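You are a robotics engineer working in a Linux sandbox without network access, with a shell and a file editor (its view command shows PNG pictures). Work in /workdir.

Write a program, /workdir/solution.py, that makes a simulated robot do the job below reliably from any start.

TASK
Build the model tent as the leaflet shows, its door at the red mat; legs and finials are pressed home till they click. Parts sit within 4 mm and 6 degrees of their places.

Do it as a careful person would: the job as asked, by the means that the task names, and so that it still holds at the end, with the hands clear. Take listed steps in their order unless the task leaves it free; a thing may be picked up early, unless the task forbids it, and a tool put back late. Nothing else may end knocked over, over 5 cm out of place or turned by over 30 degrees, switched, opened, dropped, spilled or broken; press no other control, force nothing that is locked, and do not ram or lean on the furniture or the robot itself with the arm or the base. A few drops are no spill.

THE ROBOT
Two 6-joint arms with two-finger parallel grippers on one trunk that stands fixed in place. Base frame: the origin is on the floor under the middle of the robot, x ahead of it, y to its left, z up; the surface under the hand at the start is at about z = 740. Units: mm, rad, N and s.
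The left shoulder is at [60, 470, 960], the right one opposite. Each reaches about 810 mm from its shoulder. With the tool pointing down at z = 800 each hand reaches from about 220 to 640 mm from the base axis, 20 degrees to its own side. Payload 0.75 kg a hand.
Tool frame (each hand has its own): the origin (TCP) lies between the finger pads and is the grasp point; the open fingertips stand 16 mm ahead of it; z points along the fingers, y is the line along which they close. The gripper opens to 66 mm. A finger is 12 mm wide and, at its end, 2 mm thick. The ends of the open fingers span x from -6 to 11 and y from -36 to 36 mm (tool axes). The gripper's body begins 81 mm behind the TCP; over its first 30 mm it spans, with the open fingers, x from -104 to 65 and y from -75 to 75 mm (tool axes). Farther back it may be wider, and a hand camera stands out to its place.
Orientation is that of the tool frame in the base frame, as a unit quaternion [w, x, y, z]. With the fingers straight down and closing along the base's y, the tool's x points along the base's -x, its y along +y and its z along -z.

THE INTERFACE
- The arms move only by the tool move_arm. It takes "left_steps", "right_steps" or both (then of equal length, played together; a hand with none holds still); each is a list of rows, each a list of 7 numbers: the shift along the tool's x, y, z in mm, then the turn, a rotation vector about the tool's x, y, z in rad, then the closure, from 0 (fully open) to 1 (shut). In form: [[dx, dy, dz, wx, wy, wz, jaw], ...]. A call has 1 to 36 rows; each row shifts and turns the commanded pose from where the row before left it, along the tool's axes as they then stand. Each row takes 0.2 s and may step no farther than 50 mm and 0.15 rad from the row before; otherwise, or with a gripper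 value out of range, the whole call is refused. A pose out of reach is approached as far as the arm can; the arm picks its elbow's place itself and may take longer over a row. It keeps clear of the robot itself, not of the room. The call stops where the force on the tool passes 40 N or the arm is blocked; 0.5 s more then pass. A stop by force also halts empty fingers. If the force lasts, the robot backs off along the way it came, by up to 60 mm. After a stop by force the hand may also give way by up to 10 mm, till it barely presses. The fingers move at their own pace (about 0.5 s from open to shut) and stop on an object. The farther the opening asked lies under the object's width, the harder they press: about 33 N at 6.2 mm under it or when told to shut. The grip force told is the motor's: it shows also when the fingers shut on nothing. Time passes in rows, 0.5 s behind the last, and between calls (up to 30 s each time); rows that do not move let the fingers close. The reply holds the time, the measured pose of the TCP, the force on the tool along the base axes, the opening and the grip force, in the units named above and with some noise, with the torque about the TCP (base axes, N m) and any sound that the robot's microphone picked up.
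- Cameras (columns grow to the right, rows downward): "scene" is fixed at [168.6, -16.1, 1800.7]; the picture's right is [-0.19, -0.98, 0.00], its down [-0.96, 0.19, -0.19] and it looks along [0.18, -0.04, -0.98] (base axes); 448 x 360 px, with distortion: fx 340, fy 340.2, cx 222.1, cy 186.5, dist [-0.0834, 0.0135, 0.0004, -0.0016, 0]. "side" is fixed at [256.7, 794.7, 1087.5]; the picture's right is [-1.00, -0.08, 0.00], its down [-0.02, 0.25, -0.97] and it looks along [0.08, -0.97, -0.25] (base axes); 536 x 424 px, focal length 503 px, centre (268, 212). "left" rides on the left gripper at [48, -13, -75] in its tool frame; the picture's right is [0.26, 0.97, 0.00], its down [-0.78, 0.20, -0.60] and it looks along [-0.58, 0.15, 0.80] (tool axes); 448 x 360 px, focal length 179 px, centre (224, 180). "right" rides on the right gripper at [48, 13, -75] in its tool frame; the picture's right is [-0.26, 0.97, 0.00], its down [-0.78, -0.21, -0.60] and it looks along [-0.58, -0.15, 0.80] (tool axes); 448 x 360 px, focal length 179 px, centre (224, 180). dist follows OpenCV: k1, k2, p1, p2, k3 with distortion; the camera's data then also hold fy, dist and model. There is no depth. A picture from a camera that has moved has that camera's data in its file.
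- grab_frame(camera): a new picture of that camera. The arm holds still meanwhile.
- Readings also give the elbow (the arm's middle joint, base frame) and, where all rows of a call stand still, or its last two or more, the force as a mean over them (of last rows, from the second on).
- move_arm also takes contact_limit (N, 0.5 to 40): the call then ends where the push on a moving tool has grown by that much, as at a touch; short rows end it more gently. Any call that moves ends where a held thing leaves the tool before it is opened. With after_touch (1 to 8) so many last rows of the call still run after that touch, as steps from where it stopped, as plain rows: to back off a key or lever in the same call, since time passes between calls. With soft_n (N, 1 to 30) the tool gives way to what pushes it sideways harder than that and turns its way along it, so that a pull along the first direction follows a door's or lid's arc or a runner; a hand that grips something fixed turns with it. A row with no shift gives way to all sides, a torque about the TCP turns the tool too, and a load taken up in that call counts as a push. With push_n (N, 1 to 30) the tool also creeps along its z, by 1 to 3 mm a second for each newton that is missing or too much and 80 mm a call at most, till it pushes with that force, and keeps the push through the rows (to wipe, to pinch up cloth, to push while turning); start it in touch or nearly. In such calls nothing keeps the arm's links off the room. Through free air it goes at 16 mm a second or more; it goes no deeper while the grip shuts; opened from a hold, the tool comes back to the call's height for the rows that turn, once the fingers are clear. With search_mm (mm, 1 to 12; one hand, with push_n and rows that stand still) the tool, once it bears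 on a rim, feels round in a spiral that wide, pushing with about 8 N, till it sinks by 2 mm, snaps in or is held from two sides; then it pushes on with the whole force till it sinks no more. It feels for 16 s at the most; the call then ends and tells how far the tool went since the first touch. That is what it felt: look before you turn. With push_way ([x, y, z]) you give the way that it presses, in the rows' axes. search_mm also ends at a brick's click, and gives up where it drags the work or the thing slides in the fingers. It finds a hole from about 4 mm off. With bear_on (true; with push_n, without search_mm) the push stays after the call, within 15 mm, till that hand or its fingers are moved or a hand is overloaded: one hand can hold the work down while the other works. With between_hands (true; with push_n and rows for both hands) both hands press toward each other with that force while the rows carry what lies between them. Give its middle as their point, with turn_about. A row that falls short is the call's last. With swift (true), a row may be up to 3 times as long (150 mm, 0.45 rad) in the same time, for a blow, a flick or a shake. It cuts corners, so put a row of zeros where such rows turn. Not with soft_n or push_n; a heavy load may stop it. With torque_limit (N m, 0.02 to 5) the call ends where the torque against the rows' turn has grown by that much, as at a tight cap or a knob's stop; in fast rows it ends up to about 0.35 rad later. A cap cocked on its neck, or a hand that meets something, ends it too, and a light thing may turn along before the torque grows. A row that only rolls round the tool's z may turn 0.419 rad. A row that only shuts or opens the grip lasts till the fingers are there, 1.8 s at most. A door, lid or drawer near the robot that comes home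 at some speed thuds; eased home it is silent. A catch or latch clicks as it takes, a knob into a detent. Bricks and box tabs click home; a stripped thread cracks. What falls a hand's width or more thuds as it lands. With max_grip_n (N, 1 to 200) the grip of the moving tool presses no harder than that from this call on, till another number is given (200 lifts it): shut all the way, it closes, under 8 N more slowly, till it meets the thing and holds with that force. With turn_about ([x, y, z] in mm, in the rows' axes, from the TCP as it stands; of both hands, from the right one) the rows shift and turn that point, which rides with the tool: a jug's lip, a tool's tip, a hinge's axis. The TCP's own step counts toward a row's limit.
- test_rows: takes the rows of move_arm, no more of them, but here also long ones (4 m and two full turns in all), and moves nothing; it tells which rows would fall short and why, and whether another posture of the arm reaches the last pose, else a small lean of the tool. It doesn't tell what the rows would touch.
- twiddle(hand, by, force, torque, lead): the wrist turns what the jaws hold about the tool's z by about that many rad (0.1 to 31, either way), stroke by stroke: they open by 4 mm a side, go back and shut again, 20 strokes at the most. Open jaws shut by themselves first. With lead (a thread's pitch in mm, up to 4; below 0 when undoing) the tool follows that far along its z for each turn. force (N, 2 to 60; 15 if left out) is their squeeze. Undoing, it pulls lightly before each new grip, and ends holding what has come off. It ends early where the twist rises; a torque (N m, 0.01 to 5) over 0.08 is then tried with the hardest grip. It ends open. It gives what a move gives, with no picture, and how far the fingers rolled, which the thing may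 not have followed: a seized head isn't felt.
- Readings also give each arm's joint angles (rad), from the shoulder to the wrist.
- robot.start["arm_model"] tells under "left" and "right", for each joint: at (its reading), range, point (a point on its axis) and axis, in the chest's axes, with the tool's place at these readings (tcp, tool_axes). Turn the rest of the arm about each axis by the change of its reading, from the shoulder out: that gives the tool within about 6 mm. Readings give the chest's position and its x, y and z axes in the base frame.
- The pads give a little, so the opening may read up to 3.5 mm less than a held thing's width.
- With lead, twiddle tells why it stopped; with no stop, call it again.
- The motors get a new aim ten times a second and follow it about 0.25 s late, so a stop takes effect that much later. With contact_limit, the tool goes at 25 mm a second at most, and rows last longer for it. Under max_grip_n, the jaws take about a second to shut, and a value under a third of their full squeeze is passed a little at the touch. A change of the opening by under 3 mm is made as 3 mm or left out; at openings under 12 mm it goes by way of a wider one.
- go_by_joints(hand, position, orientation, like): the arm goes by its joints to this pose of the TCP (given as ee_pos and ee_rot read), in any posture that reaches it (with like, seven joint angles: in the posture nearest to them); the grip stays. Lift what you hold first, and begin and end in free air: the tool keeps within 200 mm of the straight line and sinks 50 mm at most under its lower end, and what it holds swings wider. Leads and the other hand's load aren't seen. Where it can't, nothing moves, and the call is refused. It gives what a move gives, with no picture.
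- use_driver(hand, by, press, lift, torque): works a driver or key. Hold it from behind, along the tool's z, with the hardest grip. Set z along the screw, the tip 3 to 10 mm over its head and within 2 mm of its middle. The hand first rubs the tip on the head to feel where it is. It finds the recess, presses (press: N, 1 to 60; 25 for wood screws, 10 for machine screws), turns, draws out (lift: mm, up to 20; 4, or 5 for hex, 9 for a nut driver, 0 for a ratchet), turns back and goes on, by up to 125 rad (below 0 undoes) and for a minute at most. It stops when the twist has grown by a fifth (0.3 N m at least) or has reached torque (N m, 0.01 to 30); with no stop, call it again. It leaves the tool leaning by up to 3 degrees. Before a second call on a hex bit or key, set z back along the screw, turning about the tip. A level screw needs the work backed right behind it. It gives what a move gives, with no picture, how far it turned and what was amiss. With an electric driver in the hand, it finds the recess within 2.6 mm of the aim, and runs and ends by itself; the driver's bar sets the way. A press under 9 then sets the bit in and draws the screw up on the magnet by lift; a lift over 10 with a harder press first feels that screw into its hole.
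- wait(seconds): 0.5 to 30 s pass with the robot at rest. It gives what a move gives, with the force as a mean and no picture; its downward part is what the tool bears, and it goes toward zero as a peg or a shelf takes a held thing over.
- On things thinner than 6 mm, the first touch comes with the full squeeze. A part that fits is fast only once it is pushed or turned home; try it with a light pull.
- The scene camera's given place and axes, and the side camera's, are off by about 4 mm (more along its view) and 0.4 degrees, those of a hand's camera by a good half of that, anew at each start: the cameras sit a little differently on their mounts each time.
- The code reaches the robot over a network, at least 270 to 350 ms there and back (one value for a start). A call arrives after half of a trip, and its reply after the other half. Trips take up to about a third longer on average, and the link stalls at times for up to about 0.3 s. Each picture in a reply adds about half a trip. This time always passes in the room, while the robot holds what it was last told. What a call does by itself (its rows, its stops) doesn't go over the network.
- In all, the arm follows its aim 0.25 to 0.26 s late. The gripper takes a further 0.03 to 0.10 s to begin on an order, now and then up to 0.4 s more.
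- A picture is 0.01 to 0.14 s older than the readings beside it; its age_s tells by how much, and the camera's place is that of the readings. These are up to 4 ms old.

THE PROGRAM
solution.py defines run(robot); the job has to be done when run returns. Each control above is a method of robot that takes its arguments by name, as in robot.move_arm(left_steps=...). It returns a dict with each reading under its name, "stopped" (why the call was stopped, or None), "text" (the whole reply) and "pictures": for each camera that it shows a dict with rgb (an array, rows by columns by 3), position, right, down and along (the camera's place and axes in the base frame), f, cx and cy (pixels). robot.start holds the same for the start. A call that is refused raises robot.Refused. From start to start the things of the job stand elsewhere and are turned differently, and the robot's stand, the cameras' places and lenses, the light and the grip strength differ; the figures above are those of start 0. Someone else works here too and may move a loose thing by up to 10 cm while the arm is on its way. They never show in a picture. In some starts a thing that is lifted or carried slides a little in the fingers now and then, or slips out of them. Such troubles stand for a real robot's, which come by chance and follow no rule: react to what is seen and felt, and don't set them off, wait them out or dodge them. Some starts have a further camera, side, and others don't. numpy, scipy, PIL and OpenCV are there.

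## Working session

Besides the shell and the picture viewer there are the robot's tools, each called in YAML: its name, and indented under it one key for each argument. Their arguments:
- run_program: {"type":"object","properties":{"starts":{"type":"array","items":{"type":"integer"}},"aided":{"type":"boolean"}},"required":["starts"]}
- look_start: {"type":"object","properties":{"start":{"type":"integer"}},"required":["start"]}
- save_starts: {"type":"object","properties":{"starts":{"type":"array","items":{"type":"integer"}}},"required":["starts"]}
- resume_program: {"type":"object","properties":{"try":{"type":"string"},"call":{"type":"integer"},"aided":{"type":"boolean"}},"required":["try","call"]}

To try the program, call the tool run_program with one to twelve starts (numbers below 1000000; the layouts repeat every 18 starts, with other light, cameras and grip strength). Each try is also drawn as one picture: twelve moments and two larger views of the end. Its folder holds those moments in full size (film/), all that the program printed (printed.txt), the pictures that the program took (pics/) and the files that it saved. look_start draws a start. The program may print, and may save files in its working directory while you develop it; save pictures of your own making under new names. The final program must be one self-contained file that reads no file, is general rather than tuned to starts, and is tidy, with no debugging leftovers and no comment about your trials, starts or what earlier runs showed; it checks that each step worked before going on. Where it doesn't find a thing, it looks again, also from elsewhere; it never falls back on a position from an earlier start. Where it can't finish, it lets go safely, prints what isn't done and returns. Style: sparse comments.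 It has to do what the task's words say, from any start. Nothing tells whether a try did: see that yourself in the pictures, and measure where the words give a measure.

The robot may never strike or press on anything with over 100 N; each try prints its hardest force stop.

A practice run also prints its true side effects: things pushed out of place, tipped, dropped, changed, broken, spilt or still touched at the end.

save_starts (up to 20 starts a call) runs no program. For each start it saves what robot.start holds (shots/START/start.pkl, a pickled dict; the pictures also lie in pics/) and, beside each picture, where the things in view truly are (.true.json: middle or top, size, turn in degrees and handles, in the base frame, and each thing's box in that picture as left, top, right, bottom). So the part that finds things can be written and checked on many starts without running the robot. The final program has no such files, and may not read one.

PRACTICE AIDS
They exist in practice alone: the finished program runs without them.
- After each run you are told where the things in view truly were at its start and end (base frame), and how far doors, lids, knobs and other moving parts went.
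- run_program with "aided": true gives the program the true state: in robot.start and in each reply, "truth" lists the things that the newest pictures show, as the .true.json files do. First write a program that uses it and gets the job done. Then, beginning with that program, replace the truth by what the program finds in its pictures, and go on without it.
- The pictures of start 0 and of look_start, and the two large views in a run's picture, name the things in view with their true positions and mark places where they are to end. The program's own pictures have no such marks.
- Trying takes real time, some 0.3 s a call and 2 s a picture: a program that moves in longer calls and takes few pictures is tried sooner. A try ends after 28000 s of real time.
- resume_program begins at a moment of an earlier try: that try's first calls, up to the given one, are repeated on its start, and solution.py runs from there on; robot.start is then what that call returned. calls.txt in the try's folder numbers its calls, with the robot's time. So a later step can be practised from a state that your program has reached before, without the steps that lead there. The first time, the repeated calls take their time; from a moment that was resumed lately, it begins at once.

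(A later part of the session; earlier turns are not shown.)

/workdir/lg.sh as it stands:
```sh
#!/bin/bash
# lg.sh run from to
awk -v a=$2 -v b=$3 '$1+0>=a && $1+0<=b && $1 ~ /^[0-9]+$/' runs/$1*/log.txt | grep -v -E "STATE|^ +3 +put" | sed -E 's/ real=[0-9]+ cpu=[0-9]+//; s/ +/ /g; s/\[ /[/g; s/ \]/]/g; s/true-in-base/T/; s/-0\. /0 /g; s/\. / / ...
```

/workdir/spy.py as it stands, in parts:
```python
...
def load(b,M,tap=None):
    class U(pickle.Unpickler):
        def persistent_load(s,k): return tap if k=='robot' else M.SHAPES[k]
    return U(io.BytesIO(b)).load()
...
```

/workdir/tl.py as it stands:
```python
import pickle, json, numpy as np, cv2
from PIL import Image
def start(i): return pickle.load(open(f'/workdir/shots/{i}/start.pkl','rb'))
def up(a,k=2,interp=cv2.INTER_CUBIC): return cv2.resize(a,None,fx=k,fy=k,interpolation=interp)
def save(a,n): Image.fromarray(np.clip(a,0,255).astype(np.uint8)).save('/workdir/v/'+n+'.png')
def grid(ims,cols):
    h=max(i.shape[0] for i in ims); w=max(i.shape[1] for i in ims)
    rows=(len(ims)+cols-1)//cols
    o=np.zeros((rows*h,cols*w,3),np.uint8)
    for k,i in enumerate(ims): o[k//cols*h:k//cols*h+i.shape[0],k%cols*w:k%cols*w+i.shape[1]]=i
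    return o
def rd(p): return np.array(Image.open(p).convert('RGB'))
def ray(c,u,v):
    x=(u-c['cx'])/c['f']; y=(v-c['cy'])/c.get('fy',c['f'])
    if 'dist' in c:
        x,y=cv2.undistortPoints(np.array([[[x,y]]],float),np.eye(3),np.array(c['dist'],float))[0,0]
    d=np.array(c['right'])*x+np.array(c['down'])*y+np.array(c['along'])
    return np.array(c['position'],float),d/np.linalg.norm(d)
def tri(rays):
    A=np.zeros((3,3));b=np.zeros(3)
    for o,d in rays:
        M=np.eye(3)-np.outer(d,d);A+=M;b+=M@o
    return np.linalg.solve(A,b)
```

```bash
cd /workdir; ./lg.sh 021_start105 425 475 170 | grep -v " line "; echo; ./lg.sh 021_start128 585 625 200 | grep -v " line "
```

```text
 425 look l:roof504/79 r:roof695/78 | T[1 0.1 143] est[1 0 143.6] yaw-1 tilt0 foot105
 425 BEGIN t=1063
 425 PICK right finial [-7 0 24] tilt60 t=1063
 425 SWING left [339 392 1038] tilt35 t=1063
 427 SWING right [326 -517 801] tilt25 t=1078
 430 look r:fini34/55 | finial[-4.9 2 0.2]t85/86
 432 look r:fini33/57 | finial[-4.9 2 0.2]t85/86
 434 look r:fini37/57 | finial[-4.9 2 0.2]t85/86
 436 look r:fini48/57 | finial[-4.9 1.9 0.2]t85/86
 441 WEIGH finial moved [0 0 3] turn [3.2 -2 0.8] finial[-5.1 1.7 1.1]t87/86
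 441 look r:fini48/63 | finial[-5.1 1.7 1.1]t87/86
 441 SEAT right base [90 0 165] tilt180 t=1107
 441 SWING right [450 -252 960] tilt62 t=1107
 442 INJECTED DROP
 443 SETBACK in swing the finial has left the fingers
 443 RECOVER t=1118
 444 RETRIEVE finial t=1119
 444 SWING right [393 -398 997] tilt10 t=1119
 446 look r:base78/71 | finial[92.6 117 -734.5]t0/86
 446 WEIGH finial moved [-97.1 -114.7 734.6] turn [76.2 58.1 -83.2] finial[-4.6 2.3 0.1]t85/86
 446 BEGIN t=1125
 446 PICK right finial [-7 0 24] tilt60 t=1125
 446 SWING right [328 -514 801] tilt25 t=1125
 447 ! stopped in row 16 (right hand): the arm was blocked (arm near the robot's body); the commanded pose is now the measured one right hand out of reach, approached as 
 447 SETBACK in swing the arm was stopped on its way
 447 RECOVER t=1131
 449 REVIEW t=1141
 449 SWING right [339 -392 1038] tilt35 t=1141
 452 look s:base202/73 | finial[-4.6 2.3 0.1]t85/86
 452 BEGIN t=1148
 452 PICK right finial [-9 0 21] tilt75 t=1148
 452 SWING right [329 -512 803] tilt10 t=1148
 454 look r:fini35/57 | finial[-4.2 2 0.2]t85/86
 456 look r:fini47/55 | finial[-4.1 2.1 0.2]t85/86
 458 look r:fini47/53 | finial[-4.2 2 0.2]t85/86
 461 WEIGH finial moved [0.1 0.4 1.4] turn [-0.9 -0.6 1] finial[-4.3 1.8 1.3]t84/87
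 461 look r:fini45/57 | finial[-4.3 1.8 1.3]t84/87
 461 SEAT right base [-90 0 165] tilt180 t=1172
 461 SWING right [473 -73 960] tilt74 t=1172
 462 INJECTED DROP
 463 SETBACK in swing the finial has left the fingers
 463 RECOVER t=1182
 464 RETRIEVE finial t=1184
 464 SWING right [426 -421 997] tilt10 t=1184
 466 look r:base176/66 | finial[128.5 -148.3 -734.5]t0/86
 466 SWING right [524 -329 1007] tilt10 t=1190
 467 ! stopped in row 4 (right hand): the arm was blocked; the commanded pose is now the measured one the right forearm leant on something, up to 25 N / stops so far: 2 /
 467 SETBACK in swing the arm was stopped on its way
 467 RECOVER t=1193
 467 REVIEW t=1193
 467 SWING right [339 -392 1038] tilt35 t=1193
 470 look s:base201/73 | finial[128.5 -148.3 -734.5]t0/86
 470 RETRIEVE finial t=1202
 470 SWING right [426 -421 997] tilt10 t=1202
 472 look r:base215/67 | finial[128.5 -148.3 -734.5]t0/86
 472 SWING right [524 -329 1007] tilt10 t=1212
 474 look r:base234/74 | finial[128.5 -148.3 -734.5]t0/86
 474 SWING right [334 -328 1017] tilt10 t=1219

 588 look l:roof667/77 base64/67 | roof[-5.6 1.6 0.8]t1/1
 588 SEAT left base [0 0 104] tilt180 t=1542
 588 SWING left [485 52 958] tilt20 t=1542
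 589 INJECTED DROP
 590 SETBACK in swing the roof has left the fingers
 590 RECOVER t=1554
 591 RETRIEVE roof t=1555
 591 SWING left [433 102 997] tilt10 t=1555
 593 look l:base283/79 | T[-332.8 114.1 38] est[1.8 -0.6 -701.4] yaw20 tilt0 foot0
 593 WEIGH roof moved [137.8 250.3 740.2] turn [0 0.3 -67.7] roof[31.2 -88.2 0.7]t0/0
 593 BEGIN t=1560
 593 PICK left roof [-15 0 79] tilt20 t=1560
 593 SWING left [617 315 864] tilt20 t=1560
 595 look l:roof624/41 base276/75 | roof[31 -88 0.5]t0/0
 597 look l:roof640/48 base189/76 | roof[31 -88 0.5]t0/0
 599 look l:roof687/49 base88/69 | roof[30.9 -88 0.4]t0/0
 601 SETBACK in pick the fingers closed to 0 mm on the roof
 601 RECOVER t=1581
 601 REVIEW t=1581
 601 SWING left [339 392 1038] tilt35 t=1581
 604 look s:base208/74 | roof[31.9 -87 -739.5]t0/0
 604 RETRIEVE roof t=1591
 604 SWING left [562 320 997] tilt10 t=1591
 607 look l:base349/63 | roof[31.9 -87 -739.5]t0/0
 607 WEIGH roof moved [-41.9 86.2 733.9] turn [-0.9 1.3 -67.5] roof[-10 -0.7 -5.6]t2/0
 607 BEGIN t=1609
 607 PICK left roof [-14 0 79] tilt15 t=1609
 607 SWING left [576 401 858] tilt15 t=1609
 609 look l:roof605/67 base90/71 | roof[-7 -0.7 -2.8]t1/0
 611 look l:roof605/75 base87/72 | roof[-6.2 -0.3 -1.8]t0/0
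 615 look l:roof520/75 base132/73 | roof[-5.6 -0.1 -1.4]t0/0
 616 ! stopped in row 28 (left hand): the arm was blocked; the commanded pose is now the measured one stops so far: 1 / stopped in row 28 (left hand): the arm was blocked; the commanded pose is now th
 616 SETBACK in pick the hand met something
 616 RECOVER t=1646
 616 REVIEW t=1646
 616 SWING left [339 392 1038] tilt35 t=1646
 618 ! stopped in row 36 (left hand): the arm was blocked; the commanded pose is now the measured one stops so far: 2 / stopped in row 36 (left hand): the arm was blocked; the commanded pose is now th
 618 SETBACK in swing the arm was stopped on its way
 618 RECOVER t=1657
 618 REVIEW t=1657
 618 SWING left [339 392 1038] tilt35 t=1657
 620 ! stopped in row 36 (left hand): the arm was blocked; the commanded pose is now the measured one stops so far: 3 / stopped in row 36 (left hand): the arm was blocked; the commanded pose is now th
 620 SETBACK in swing the arm was stopped on its way
 620 RECOVER t=1667
 620 REVIEW t=1667
 620 SWING left [339 392 1038] tilt35 t=1667
 624 look s:base209/74 roof268/72 | roof[-5.5 0.3 -1]t0/0
 624 BEGIN t=1679
 624 PICK left roof [-19 0 77] tilt10 t=1679
 624 SWING left [577 407 861] tilt10 t=1679
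```

```bash
cd /workdir; ./lg.sh 021_start128 607 624 250 | grep -v "look"; python - <<'E'
import pickle,numpy as np
np.set_printoptions(precision=3,suppress=True,linewidth=200)
for m in pickle.load(open('/workdir/runs/021_start128/moves.pkl','rb')):
    if 610<=m[0]<=623: print(m[0],m[1],m[2],m[3],m[4],m[7])
E
rm -f v/*; python ov.py 021_start128 593 595 607 615 k=2 cols=2
```

```text
 607 WEIGH roof moved [-41.9 86.2 733.9] turn [-0.9 1.3 -67.5] roof[-10 -0.7 -5.6]t2/0
 607 BEGIN t=1609
 607 PICK left roof [-14 0 79] tilt15 t=1609
 607 SWING left [576 401 858] tilt15 t=1609
 610 line [-36.3 7.2 -42.2] miss [40.2 -2.1 47.2] rot [2.8 13.1 -2] F [-6 1 -2] o 40.1
 612 line [-38.4 2.7 -44.8] miss [42.6 3.7 51.8] rot [2.1 12 -2.4] F [-5 0 -3] o 40.1
 613 line [-42.6 -3.7 -51.8] miss [46.8 7.1 59.7] rot [1.1 10.1 -3] F [-3 0 -3] o 40.1
 614 line [-46.8 -7.1 -77.7] miss [50.4 4.1 102.6] rot [0.2 6.8 -4.4] F [7 0 3] o 40.1
 616 ! stopped in row 28 (left hand): the arm was blocked; the commanded pose is now the measured one stops so far: 1 / stopped in row 28 (left hand): the arm was blocked; the commanded pose is now the measured one
 616 line [-48.9 -3.5 -101.2] miss [49.2 2 103.5] rot [-0.1 6.5 -6] F [-8 1 -4] o 40.1
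 616 SETBACK in pick the hand met something
 616 RECOVER t=1646
 616 REVIEW t=1646
 616 SWING left [339 392 1038] tilt35 t=1646
 618 ! stopped in row 36 (left hand): the arm was blocked; the commanded pose is now the measured one stops so far: 2 / stopped in row 36 (left hand): the arm was blocked; the commanded pose is now the measured one
 618 SETBACK in swing the arm was stopped on its way
 618 RECOVER t=1657
 618 REVIEW t=1657
 618 SWING left [339 392 1038] tilt35 t=1657
 620 ! stopped in row 36 (left hand): the arm was blocked; the commanded pose is now the measured one stops so far: 3 / stopped in row 36 (left hand): the arm was blocked; the commanded pose is now the measured one
 620 SETBACK in swing the arm was stopped on its way
 620 RECOVER t=1667
 620 REVIEW t=1667
 620 SWING left [339 392 1038] tilt35 t=1667
 624 BEGIN t=1679
 624 PICK left roof [-19 0 77] tilt10 t=1679
 624 SWING left [577 407 861] tilt10 t=1679
610 left [-0.035  0.577  1.347 -0.28   1.025  1.273] [-0.06   1.231  0.023 -0.213  1.974  1.044] [-5.8, 1.0, -2.1] False
612 left [-0.031  0.569  1.353 -0.282  1.019  1.277] [-0.046  1.221  0.024 -0.22   1.965  1.066] [-5.2, 0.5, -3.3] False
613 left [-0.031  0.562  1.366 -0.287  1.008  1.284] [-0.035  1.208  0.024 -0.236  1.95   1.086] [-3.3, -0.1, -3.0] False
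614 left [-0.043  0.584  1.388 -0.3    0.964  1.302] [-0.035  1.162  0.031 -0.251  1.935  1.108] [7.3, -0.5, 2.9] False
616 left [-0.046  0.581  1.384 -0.304  0.968  1.306] [-0.036  1.157  0.038 -0.258  1.934  1.134] [-8.0, 1.4, -3.8] True
618 left [ 0.112 -0.425  2.176 -0.619  1.176  1.421] [ 0.01   0.971  0.03  -0.485  2.182  1.019] [4.6, 0.5, 1.9] True
620 left [ 0.108 -0.418  2.169 -0.61   1.184  1.412] [ 0.031  0.865  0.027 -0.644  2.212  0.899] [2.1, -0.3, 1.5] True
623 left [ 0.106 -0.414  2.165 -0.605  1.188  1.408] [ 0.108 -0.388  2.164 -0.602  1.19   1.412] [4.3, 0.4, 2.0] False
```

View /workdir/v/a.png

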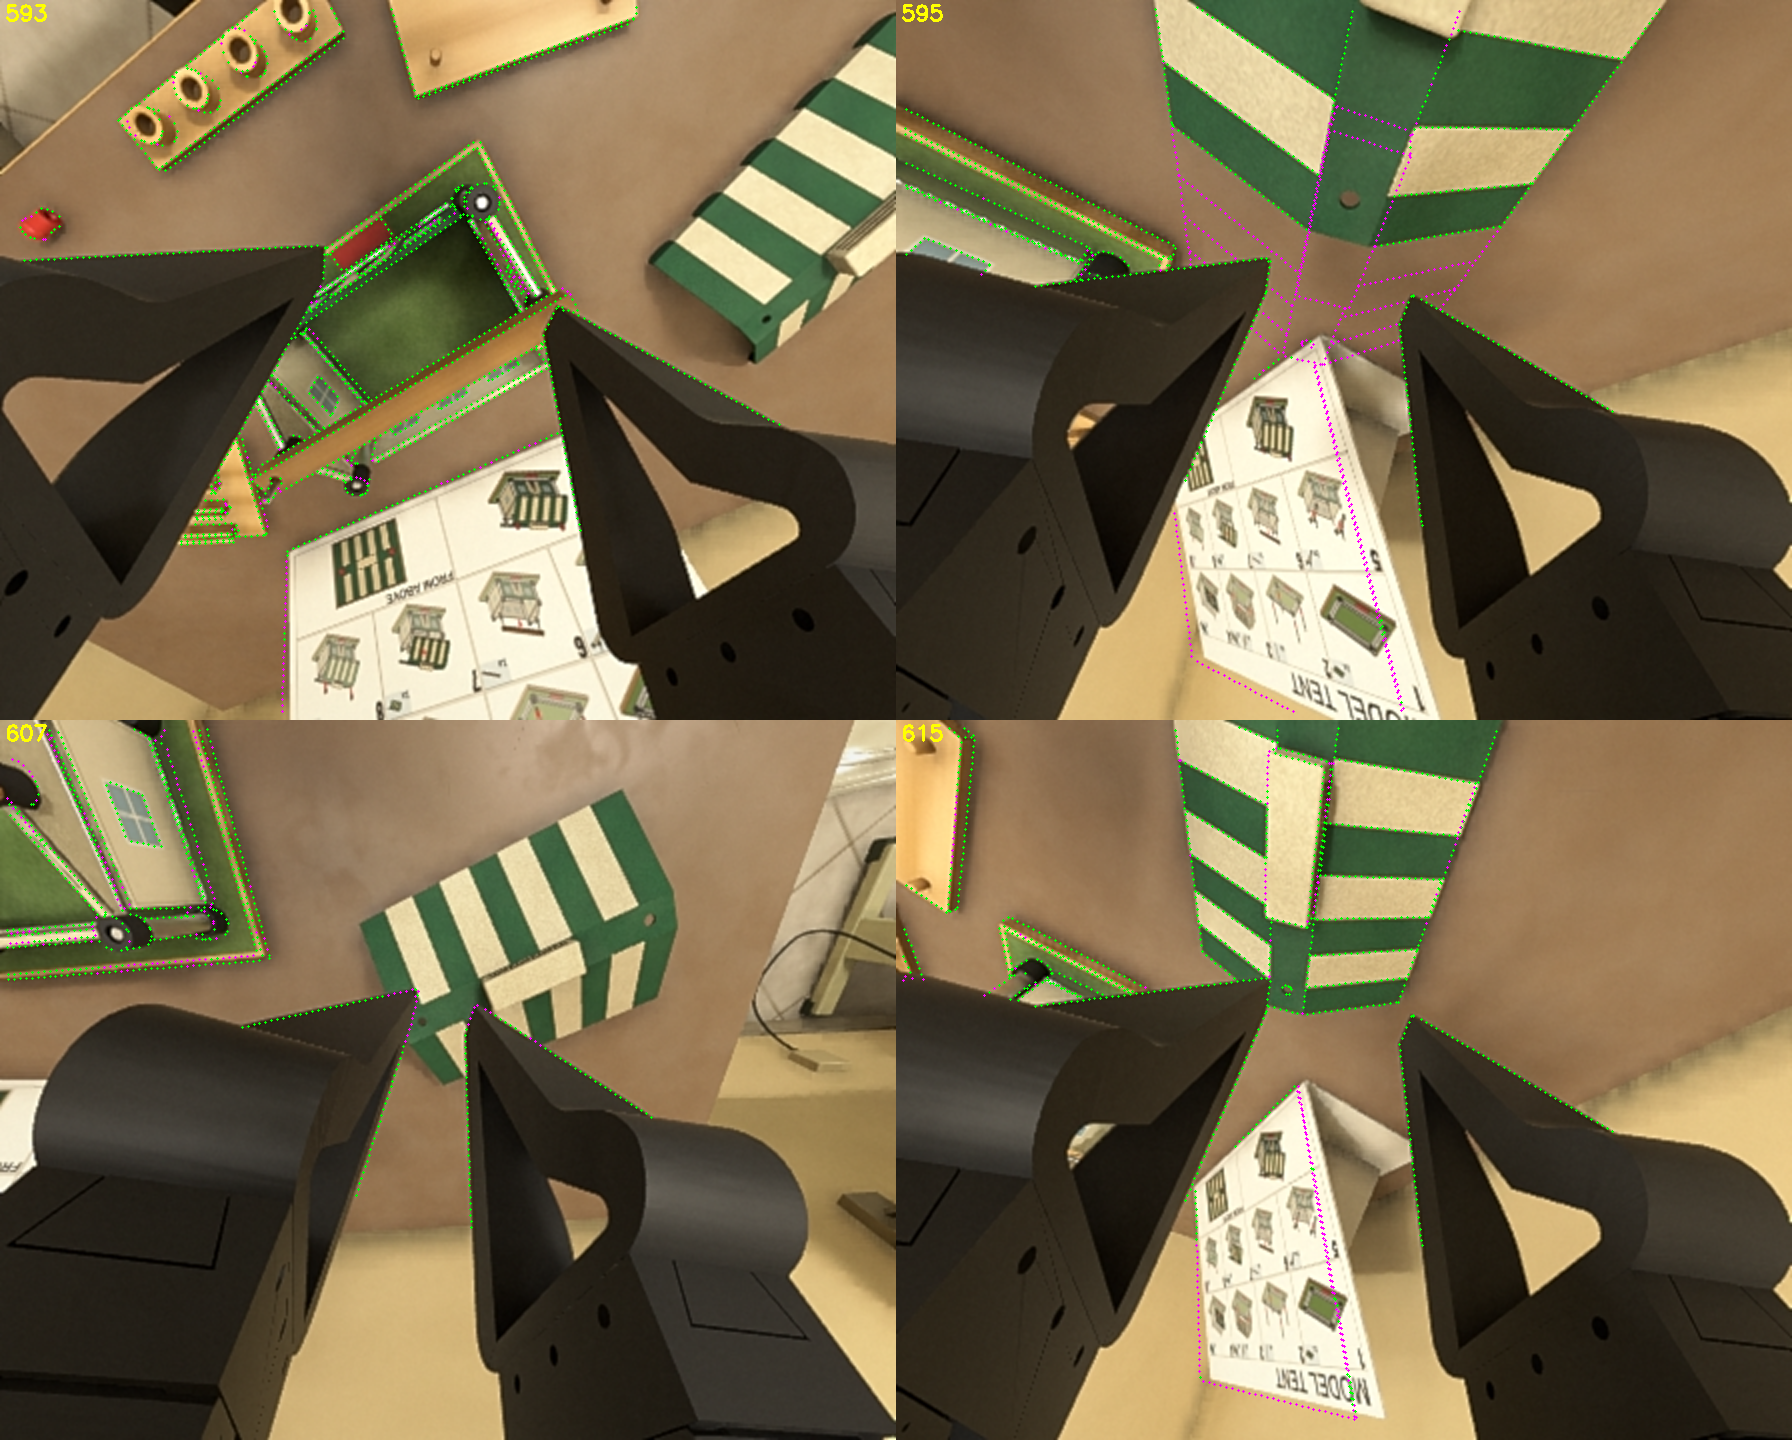

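```bash
cd /workdir; ./lg.sh 021_start131 484 534 170 | grep -v "^.... SWING left"; echo; grep -n "does not reach" runs/021_start132/log.txt | head -3
```

```text
 485 line [0 0 35] miss [1 -1.9 0.4] rot [-0.4 0.1 -0] F [0 -1 -4] o 15.1
 486 WEIGH finial moved [0 0.3 2] turn [3.3 -0.3 0.2] finial[-0.5 1.9 2]t87/86
 486 look r:base208/70 fini41/67 | finial[-0.5 1.9 2]t87/86
 486 SEAT right base [91 0 165] tilt180 t=1122
 486 SWING right [370 -119 961] tilt67 t=1122
 487 INJECTED DROP
 488 SETBACK in swing the finial has left the fingers
 488 RECOVER t=1132
 489 RETRIEVE finial t=1134
 489 SWING right [345 -172 997] tilt10 t=1134
 490 ! None right hand out of reach, approached as far as the arm can: row 22 (row 22: joint 5 at its end (1 is at the shoulder); short by 8.0 mm and 0.087 rad)
 490 SETBACK in swing the arm was stopped on its way
 490 RECOVER t=1139
 490 REVIEW t=1139
 490 SWING right [339 -392 1038] tilt35 t=1139
 494 look s:base137/76 | T[59.3 118 8] est[85.3 32.3 -726.5] yaw87 tilt87 foot-5
 494 RETRIEVE finial t=1150
 494 SWING right [345 -172 997] tilt10 t=1150
 497 look r:base184/80 | T[59.3 118 8] est[85.5 32.4 -726.5] yaw87 tilt87 foot-5
 497 WEIGH finial moved [13.9 -88.3 734.9] turn [28.4 79.7 8.3] finial[-0.6 1.4 0.4]t84/87
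 497 BEGIN t=1163
 497 PICK right finial [-9 1 22] tilt47 t=1163
 497 SWING right [375 -239 802] tilt50 t=1163
 500 look r:base397/67 fini43/51 | T[59.2 118 8] est[60 118.5 8.5] yaw87 tilt87 foot-5
 501 line [14.3 -0.8 -5.3] miss [0.2 -1 0.3] rot [-0.2 -0.1 0.1] F [-6 -2 2] o 33.0
 502 look r:base426/69 fini38/53 | T[59.2 118 8] est[59.8 118.7 8.6] yaw87 tilt87 foot-5
 503 line [0.4 -0.1 -18.6] miss [-0.4 -0.1 0.8] rot [0 -0.4 0.1] F [-6 -2 1] o 33.0
 504 look r:base392/67 fini39/61 | T[59.2 118 8] est[59.8 118.7 8.7] yaw87 tilt87 foot-5
 505 line [1.1 -1 -22.8] miss [1 -0.2 1.6] rot [0.4 -0.4 0.2] F [-7 -3 7] o 32.3
 506 look r:base248/67 fini30/57 | T[59.1 118 8] est[59.8 118.6 8.6] yaw87 tilt87 foot-5
 507 line [-0.6 -0.6 10.2] miss [2.7 1.1 4.8] rot [0.1 -0.9 0.2] F [1 1 -3] o 33.0
 508 line [-2.7 -1.1 -16.8] miss [0.6 0.8 1.7] rot [0.3 0 -0.2] F [-6 -2 6] o 32.5
 510 SETBACK in pick the fingers closed to 13 mm on the finial
 510 RECOVER t=1195
 511 line [-10.6 -10.6 30] miss [0.3 -0.6 1.4] rot [-0.3 -0.5 -0.2] F [6 2 -3] o 29.4
 511 REVIEW t=1198
 511 SWING right [339 -392 1038] tilt35 t=1198
 513 look s:base137/75 | T[66.4 107.8 8] est[59.8 118.6 8.6] yaw85 tilt87 foot-5
 513 BEGIN t=1206
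 513 PICK right finial [-8 -3 22] tilt64 t=1206
 513 SWING right [392 -242 800] tilt36 t=1206
 515 WEIGH finial moved [-6.2 11.9 0] turn [0 0 -7.9] finial[0.1 2 0.6]t85/87
 515 look r:base287/64 fini34/58 | T[66.4 107.9 8] est[67.4 107.6 8.6] yaw85 tilt87 foot-5
 516 line [-5.5 9.7 -3.3] miss [0.8 0.6 2.1] rot [0.1 -0.2 0] F [4 2 -3] o 33.5
 517 look r:base284/62 fini31/56 | T[66.4 107.9 8] est[67.4 107.7 8.6] yaw85 tilt87 foot-5
 518 line [-0.3 -1.1 -19.9] miss [1.4 0.1 -1.6] rot [-0.1 -0.2 -0.1] F [-2 -1 3] o 33.5
 519 look r:base353/61 fini37/56 | T[66.4 107.8 8] est[67.4 107.8 8.6] yaw85 tilt87 foot-5
 520 line [-0.9 -0.5 -20.5] miss [2.7 -1.7 1.6] rot [0 0.2 -0.3] F [-6 -6 9] o 33.6
 521 look r:base448/61 fini45/58 | T[66.4 107.9 8] est[67.4 107.7 8.6] yaw85 tilt87 foot-5
 522 line [-2 1.1 10.3] miss [0.6 0.5 1.2] rot [0.2 -0.1 -0] F [4 1 -3] o 33.5
 523 line [-0.6 -0.5 -13.2] miss [0.5 0.2 5.6] rot [0.3 -0.6 0.7] F [-7 -7 16] o 32.5
 524 line [-0.5 -0.2 6.4] miss [-0.7 -0.2 -0.3] rot [-0.1 0.2 -0] F [5 2 -4] o 33.5
 525 ! stopped in row 6 (right hand): the force on the tool passed its limit at 40 N (the readings are from after the stop); the commanded pose is now the measured one st
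 525 line [0.7 0.2 -11.7] miss [1.7 -1 1.7] rot [0.4 0.1 -0.8] F [0 0 4] o 33.0
 525 SETBACK in pick the hand met something
 525 RECOVER t=1237
 526 line [-15 0 30] miss [4.1 1.4 6.2] rot [0 -1.9 0.6] F [5 1 -3] o 33.5
 526 REVIEW t=1241
 526 SWING right [339 -392 1038] tilt35 t=1241
 529 look s:base140/75 | T[66.3 108.8 8] est[67.4 107.7 8.6] yaw84 tilt87 foot-5
 529 BEGIN t=1249
 529 SETBACK in begin no grip serves for the finial
 529 RECOVER t=1249
 529 REVIEW t=1249
 530 look s:base140/76 | T[66.3 108.8 8] est[67.4 107.7 8.6] yaw84 tilt87 foot-5
 530 SWING right [349 -430 997] tilt10 t=1249
 532 look r:base199/69 fini16/63 | T[66.3 108.8 8] est[67.4 107.7 8.6] yaw84 tilt87 foot-5
 532 WEIGH finial moved [2.5 -1.8 0] turn [0 0 -169.7] finial[-1.2 1.6 0.1]t85/86
 532 BEGIN t=1260
 532 SETBACK in begin no grip serves for the finial
 532 RECOVER t=1260
 532 REVIEW t=1260
 532 SWING right [339 -392 1038] tilt35 t=1260
 534 look s:base141/76 | T[66.3 108.8 8] est[67.4 107.7 8.6] yaw84 tilt87 foot-5
 534 BEGIN t=1267
 534 SETBACK in begin no grip serves for the finial
 534 LEAVE t=1267

170: 184 SETBACK the end wall does not reach its place in this grip
213: 227 SETBACK the end wall does not reach its place in this grip
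```

```bash
cd /workdir && ls && wc -l src/*.py && cat merge.py && cat ed.py && cat lg.sh
```

```text
__pycache__
arm0.py
body1.py
cal1.py
cal2.py
cal3.py
cal3.txt
cal_items.pkl
cal_starts.pkl
dims.json
ed.py
err1.py
feas.py
feas2.py
feas3.py
fin.py
fing.py
fing2.py
fit0.py
fr1.py
fr2.py
fr3.py
geo.py
id1.py
ih.py
kin.py
lay.py
lg.sh
lib0.py
lib1.py
lint.py
merge.py
models.py
mount.pkl
ov.py
pa.sh
pal1.py
pal2.py
paper.py
pics
raw.py
reach.pkl
runs
sh1.py
shots
sol_020.py
solution.py
spy.py
src
src_old1
start0
stub.py
stub_drop.py
sv.py
sv2.py
sv3.py
t1.py
t2.py
t_mv.py
t_ret.py
tb.py
tl.py
ts1.py
ts2.py
ts3.py
ts4.py
v
vis0.py
  106 src/a_geo.py
  155 src/b_shapes.py
   90 src/c_kin.py
  309 src/d_view.py
  200 src/e_world.py
  195 src/f_arm.py
   85 src/g_kit.py
  259 src/h_site.py
  168 src/i_plan.py
  233 src/j_hand.py
  195 src/k_build.py
 1995 total
"""Joins src/?_*.py into one file."""
import glob,re,sys
parts=[re.sub(r'^from [a-k]_\w+ import \*\n','',open(f).read()).strip('\n') for f in sorted(glob.glob('/workdir/src/?_*.py'))]
open(sys.argv[1] if sys.argv[1:] else '/workdir/solution.py','w').write('\n\n\n'.join(parts)+'\n')
def sub(f,a,b,n=1):
    f='/workdir/'+f; s=open(f).read(); assert s.count(a)>=1,(f,a); open(f,'w').write(s.replace(a,b) if n==0 else s.replace(a,b,n))
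def cut(f,a,b,new):
    f='/workdir/'+f; s=open(f).read(); i=s.index(a); j=s.index(b,i) if b else len(s); open(f,'w').write(s[:i]+new+s[j:])
#!/bin/bash
# lg.sh run from to
awk -v a=$2 -v b=$3 '$1+0>=a && $1+0<=b && $1 ~ /^[0-9]+$/' runs/$1*/log.txt | grep -v -E "STATE|^ +3 +put" | sed -E 's/ real=[0-9]+ cpu=[0-9]+//; s/ +/ /g; s/\[ /[/g; s/ \]/]/g; s/true-in-base/T/; s/-0\. /0 /g; s/\. / /g; s/\.\]/]/g; s/ base\[[^]]*\][-0-9.]*$//' | cut -c1-${4:-200}
```

```bash
cd /workdir && cat src/f_arm.py
```

```text
from e_world import *
# ---------------------------------------------------------------- arms

WIDE_OPEN = 66.0
# The part of the fingers that holds, in the tool's frame.
PINCH = np.array([3.0, 0, 8])
# How far the aim must lead each joint before it moves back or forth, and what the shoulder's load adds to that.
STICKING = np.array([[-2, -20, -13, -3, -3.5, -2], [2, 3, 0, 3, 3.5, 2]]) / 1000
LOADED = np.array([[0, -36, 0, 0, 0, 0], [0, -10, 0, 0, 0, 0]]) / 1000
STIFFNESS = np.array([100, 270, 330, 30, 100, 25]) * 1000.0


class Joints(Frame):
    """The flange as the joints place it; the errors are their offsets and the shoulder's sag."""

    def __init__(self, world, side):
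        self.side, self.q = side, np.zeros(6)
        super().__init__(world, None, np.zeros(7), np.diag(np.array([1, 1, 1.2, 2, 2, 2, 0.6]) * DEG) ** 2)

    @staticmethod
    def effects(q):
        out = (UPPER_ARM * np.sin(q[1] + CRANK) + FOREARM * np.sin(q[1] + q[2])) / 500 - 0.8
        return np.c_[np.eye(6), [0, out, 0, 0, 0, 0]]

    def error(self, q):
        return self.effects(q) @ self.local

    @property
    def T(self):
        return chain(self.side, self.q + self.error(self.q))[0]

    def twists(self):
        J = np.zeros((6, len(self.world.cov)))
        J[:, self.at] = chain(self.side, self.q + self.error(self.q))[1] @ self.effects(self.q)
        return J

    def correct(self, change):
        self.local = self.local + change[self.at]


class Arm(Frame):
    """A hand with its camera; its own error is what the joints' offsets leave unexplained."""

    PLAY = spread(0.8, 0.2)

    def __init__(self, world, robot, side):
        self.robot, self.side, self.joints = robot, side, Joints(world, side)
        super().__init__(world, self.joints, pose(), self.PLAY)
        world.arms[side] = self
        self.signs = np.array([-1, 1, 1, -1, 1, -1]) if side == 'left' else np.ones(6)
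        self.fingers = [Frame(world, self, pose(), spread(0.1, 0.05), kind) for kind in ('finger-', 'finger+')]
        self.learned, self.jaw, self.held, self.heard, self.stopped = np.zeros((2, 6)), 0.0, None, '', False
        self.shunned = []
        self.read(robot.start)
        self.aim, self.aim_known = chain(side, self.q)[0], False
        self.mount = inv(self.aim) @ camera_pose(robot.start['pictures'][side])
        self.camera = Frame(world, self, self.mount, spread((2.2, 2.2, 3.5), 0.3))

    @property
    def q(self):
        return self.joints.q

    def read(self, reply):
        """Takes in the readings; the joint angles are refined by the finer places of tool and elbow."""
        def value(name):
            return np.array(reply[f'{self.side}_{name}'], float)

        q = np.delete(value('joint angles'), 2) * self.signs
        T, twists, (_, fore) = chain(self.side, q)
        tool, elbow = (twists[:3] + np.cross(twists[3:].T, F[:3, 3]).T for F in (T, fore))
        J = np.vstack([tool * 8, elbow * [4, 4, 0, 0, 0, 0], np.eye(6) * 1500])
        off = np.r_[(value('ee_pos') - T[:3, 3]) * 8, (value('elbow') - fore[:3, 3]) * 4, np.zeros(6)]
        self.arrive(q + np.linalg.lstsq(J, off, rcond=None)[0])
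        self.opening = float(value('opening'))
        for finger, s in zip(self.fingers, BOTH):
            finger.local = pose(NORTH * s * self.opening / 2)

    def arrive(self, q):
        kept = np.exp(-0.01 - abs(q - self.q).sum() / 0.8)
        self.joints.q, self.local = q, twist(untwist(self.local) * kept)
        self.world.cov[self.at] *= kept
        self.world.cov[:, self.at] *= kept
        self.loosen(self.PLAY * (1 - kept ** 2))

    def picture(self):
        reply = self.robot.grab_frame(camera=self.side)
        view, self.heard = View(reply['pictures'][self.side], self.camera), self.heard + reply.get('text', '')
        self.arrive(joints_for(self.side, view.T @ inv(self.mount))[0])
        return view

    def bulk(self, q=None):
        T, _, links = chain(self.side, (self.q if q is None else q) + self.joints.error(self.q))
        return [(SHAPES['palm'], T), (SHAPES['camera'], T)] + [(SHAPES['link'], link) for link in links]

    def whole(self, q, load=True):
        """The arm in a posture, with its fingers and what they hold."""
        parts = self.bulk(q)
        return parts + [(body.shape, parts[0][1] @ body.local) for body in self.fingers + [self.held] * load if body]

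    def solve(self, T):
        """The joint readings at which the hand truly has the pose T."""
        q = joints_for(self.side, T @ inv(self.local))[0]
        return q - self.joints.error(q)

    def dislike(self, poses):
        """A cost for being like the poses at which something has gone wrong."""
        return sum(1.5 * np.exp(-(((poses - T)[..., :3, :] / [0.3, 0.3, 0.3, 50]) ** 2).sum((-1, -2)))
                   for T in self.shunned)

    def jump(self, q):
        """Lets the robot go to a posture by itself, which also makes its aim known again."""
        T = chain(self.side, q)[0]
        self.stopped = False
        try:
            reply = self.robot.go_by_joints(
                hand=self.side, position=T[:3, 3].tolist(), like=np.insert(q * self.signs, 2, 0).tolist(),
                orientation=np.roll(Rotation.from_matrix(T[:3, :3]).as_quat(), 1).tolist())
        except self.robot.Refused:
            return
        self.aim, self.aim_known, self.learned = T, True, self.learned / 2
        self.heed(reply)

    def heed(self, reply):
        """Takes in the reply to a move, and notices a stop or a part that either hand has lost."""
        self.read(reply)
        self.heard += reply['text']
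        if reply['stopped'] or re.search(r'short by (?!0\.0 mm)', reply['text']):
            self.aim, self.aim_known, self.stopped = chain(self.side, self.q)[0], False, True
        for arm in self.world.arms.values():
            if arm.held and reply[f'{arm.side}_opening'] < 1.3:
                part, arm.held = arm.held, None
                part.lose()
                raise Slipped(f'the {part.kind} has left the fingers')

    def send(self, aims):
        """Plays commanded poses."""
        rows, self.stopped = [], False
        for T in aims:
            d = untwist(inv(self.aim) @ T)
            n = int(max(norm(d[:3]) / 48, norm(d[3:]) / 0.145)) + 1
            steps = [self.aim @ twist(d * k / n) for k in range(n + 1)]
            rows += [[*untwist(inv(a) @ b).tolist(), self.jaw] for a, b in zip(steps, steps[1:])]
            self.aim = T
        for first in range(0, len(rows), 36):
            self.heed(self.robot.move_arm(**{self.side + '_steps': rows[first:first + 36]}))
            if self.stopped:
                break

    def sticking(self, q):
        return STICKING + LOADED * np.sin(q[1] + CRANK) + self.learned

    def aim_for(self, q):
        """The commanded pose for joint angles; a straighter elbow than the arm allows is shared out."""
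        short = max(LOWEST[2] - 0.02 - q[2], 0)
        return chain(self.side, q + short * np.array([0, -0.5, 1, 0, -0.5, 0]))[0]

    def follow(self, path, free=True):
        """Leads the joints along a path, each as far ahead as it takes to overcome its friction."""
        path = np.array([self.q] + list(path))
        lead = np.clip(joints_for(self.side, self.aim)[0] - self.q, *self.sticking(self.q))
        way, aims = np.zeros(6), []
        for k in range(1, len(path)):
            ahead = path[min(k + 1, len(path) - 1)] - path[max(min(k - 1, len(path) - 3), 0)]
            way, (back, forth) = np.where(abs(ahead) > 0.0005, np.sign(ahead), way), self.sticking(path[k])
            lead = np.where(way > 0, forth, np.where(way < 0, back, lead))
            aims += [self.aim_for(q + lead) for q in path[k - (k == 1):k + 1]]
        self.send(aims + aims[-1:] * 2)
        if free and not self.stopped:
            miss = np.clip(path[-1] - self.q, -0.012, 0.012) * abs(way)
            middle, half = self.learned.mean(0) + 0.35 * miss, (self.learned[1] - self.learned[0]) / 2 + 0.12 * miss * way
            self.learned = np.clip(middle, -0.03, 0.03) + np.outer(BOTH, np.clip(half, -0.002, 0.008))

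    def line(self, *corners, speed=5.0, free=True):
        path = []
        for start, end in zip((self.T,) + corners, corners):
            d = untwist(inv(start) @ end)
            n = int(max(norm(d[:3]), 200 * norm(d[3:])) / speed) + 1
            path += [self.solve(start @ twist(d * k / n)) for k in range(1, n + 1)]
        self.follow(path, free)

    def push(self, T, point, force):
        """Aims beyond the pose T so that a force bears on a point, without the hand turning."""
        q = self.solve(T)
        bend = chain(self.side, q)[1].T @ np.r_[force, np.cross(point, force)] / STIFFNESS
        goal = q + bend + np.where(bend > 0, *self.sticking(q)[::-1])
        start = joints_for(self.side, self.aim)[0]
        self.send([self.aim_for(start + (goal - start) * t) for t in (0.25, 0.5, 0.75, 1, 1, 1)])

    def ease_off(self):
        """Takes the aim back to where the hand is, so that it won't spring when it lets go."""
        self.send([self.aim_for(self.q + self.sticking(self.q).mean(0))] * 2)

    def open_to(self, width):
        self.jaw = float(np.clip(1 - width / WIDE_OPEN, 0, 1))
        self.send([self.aim] * 3)
```

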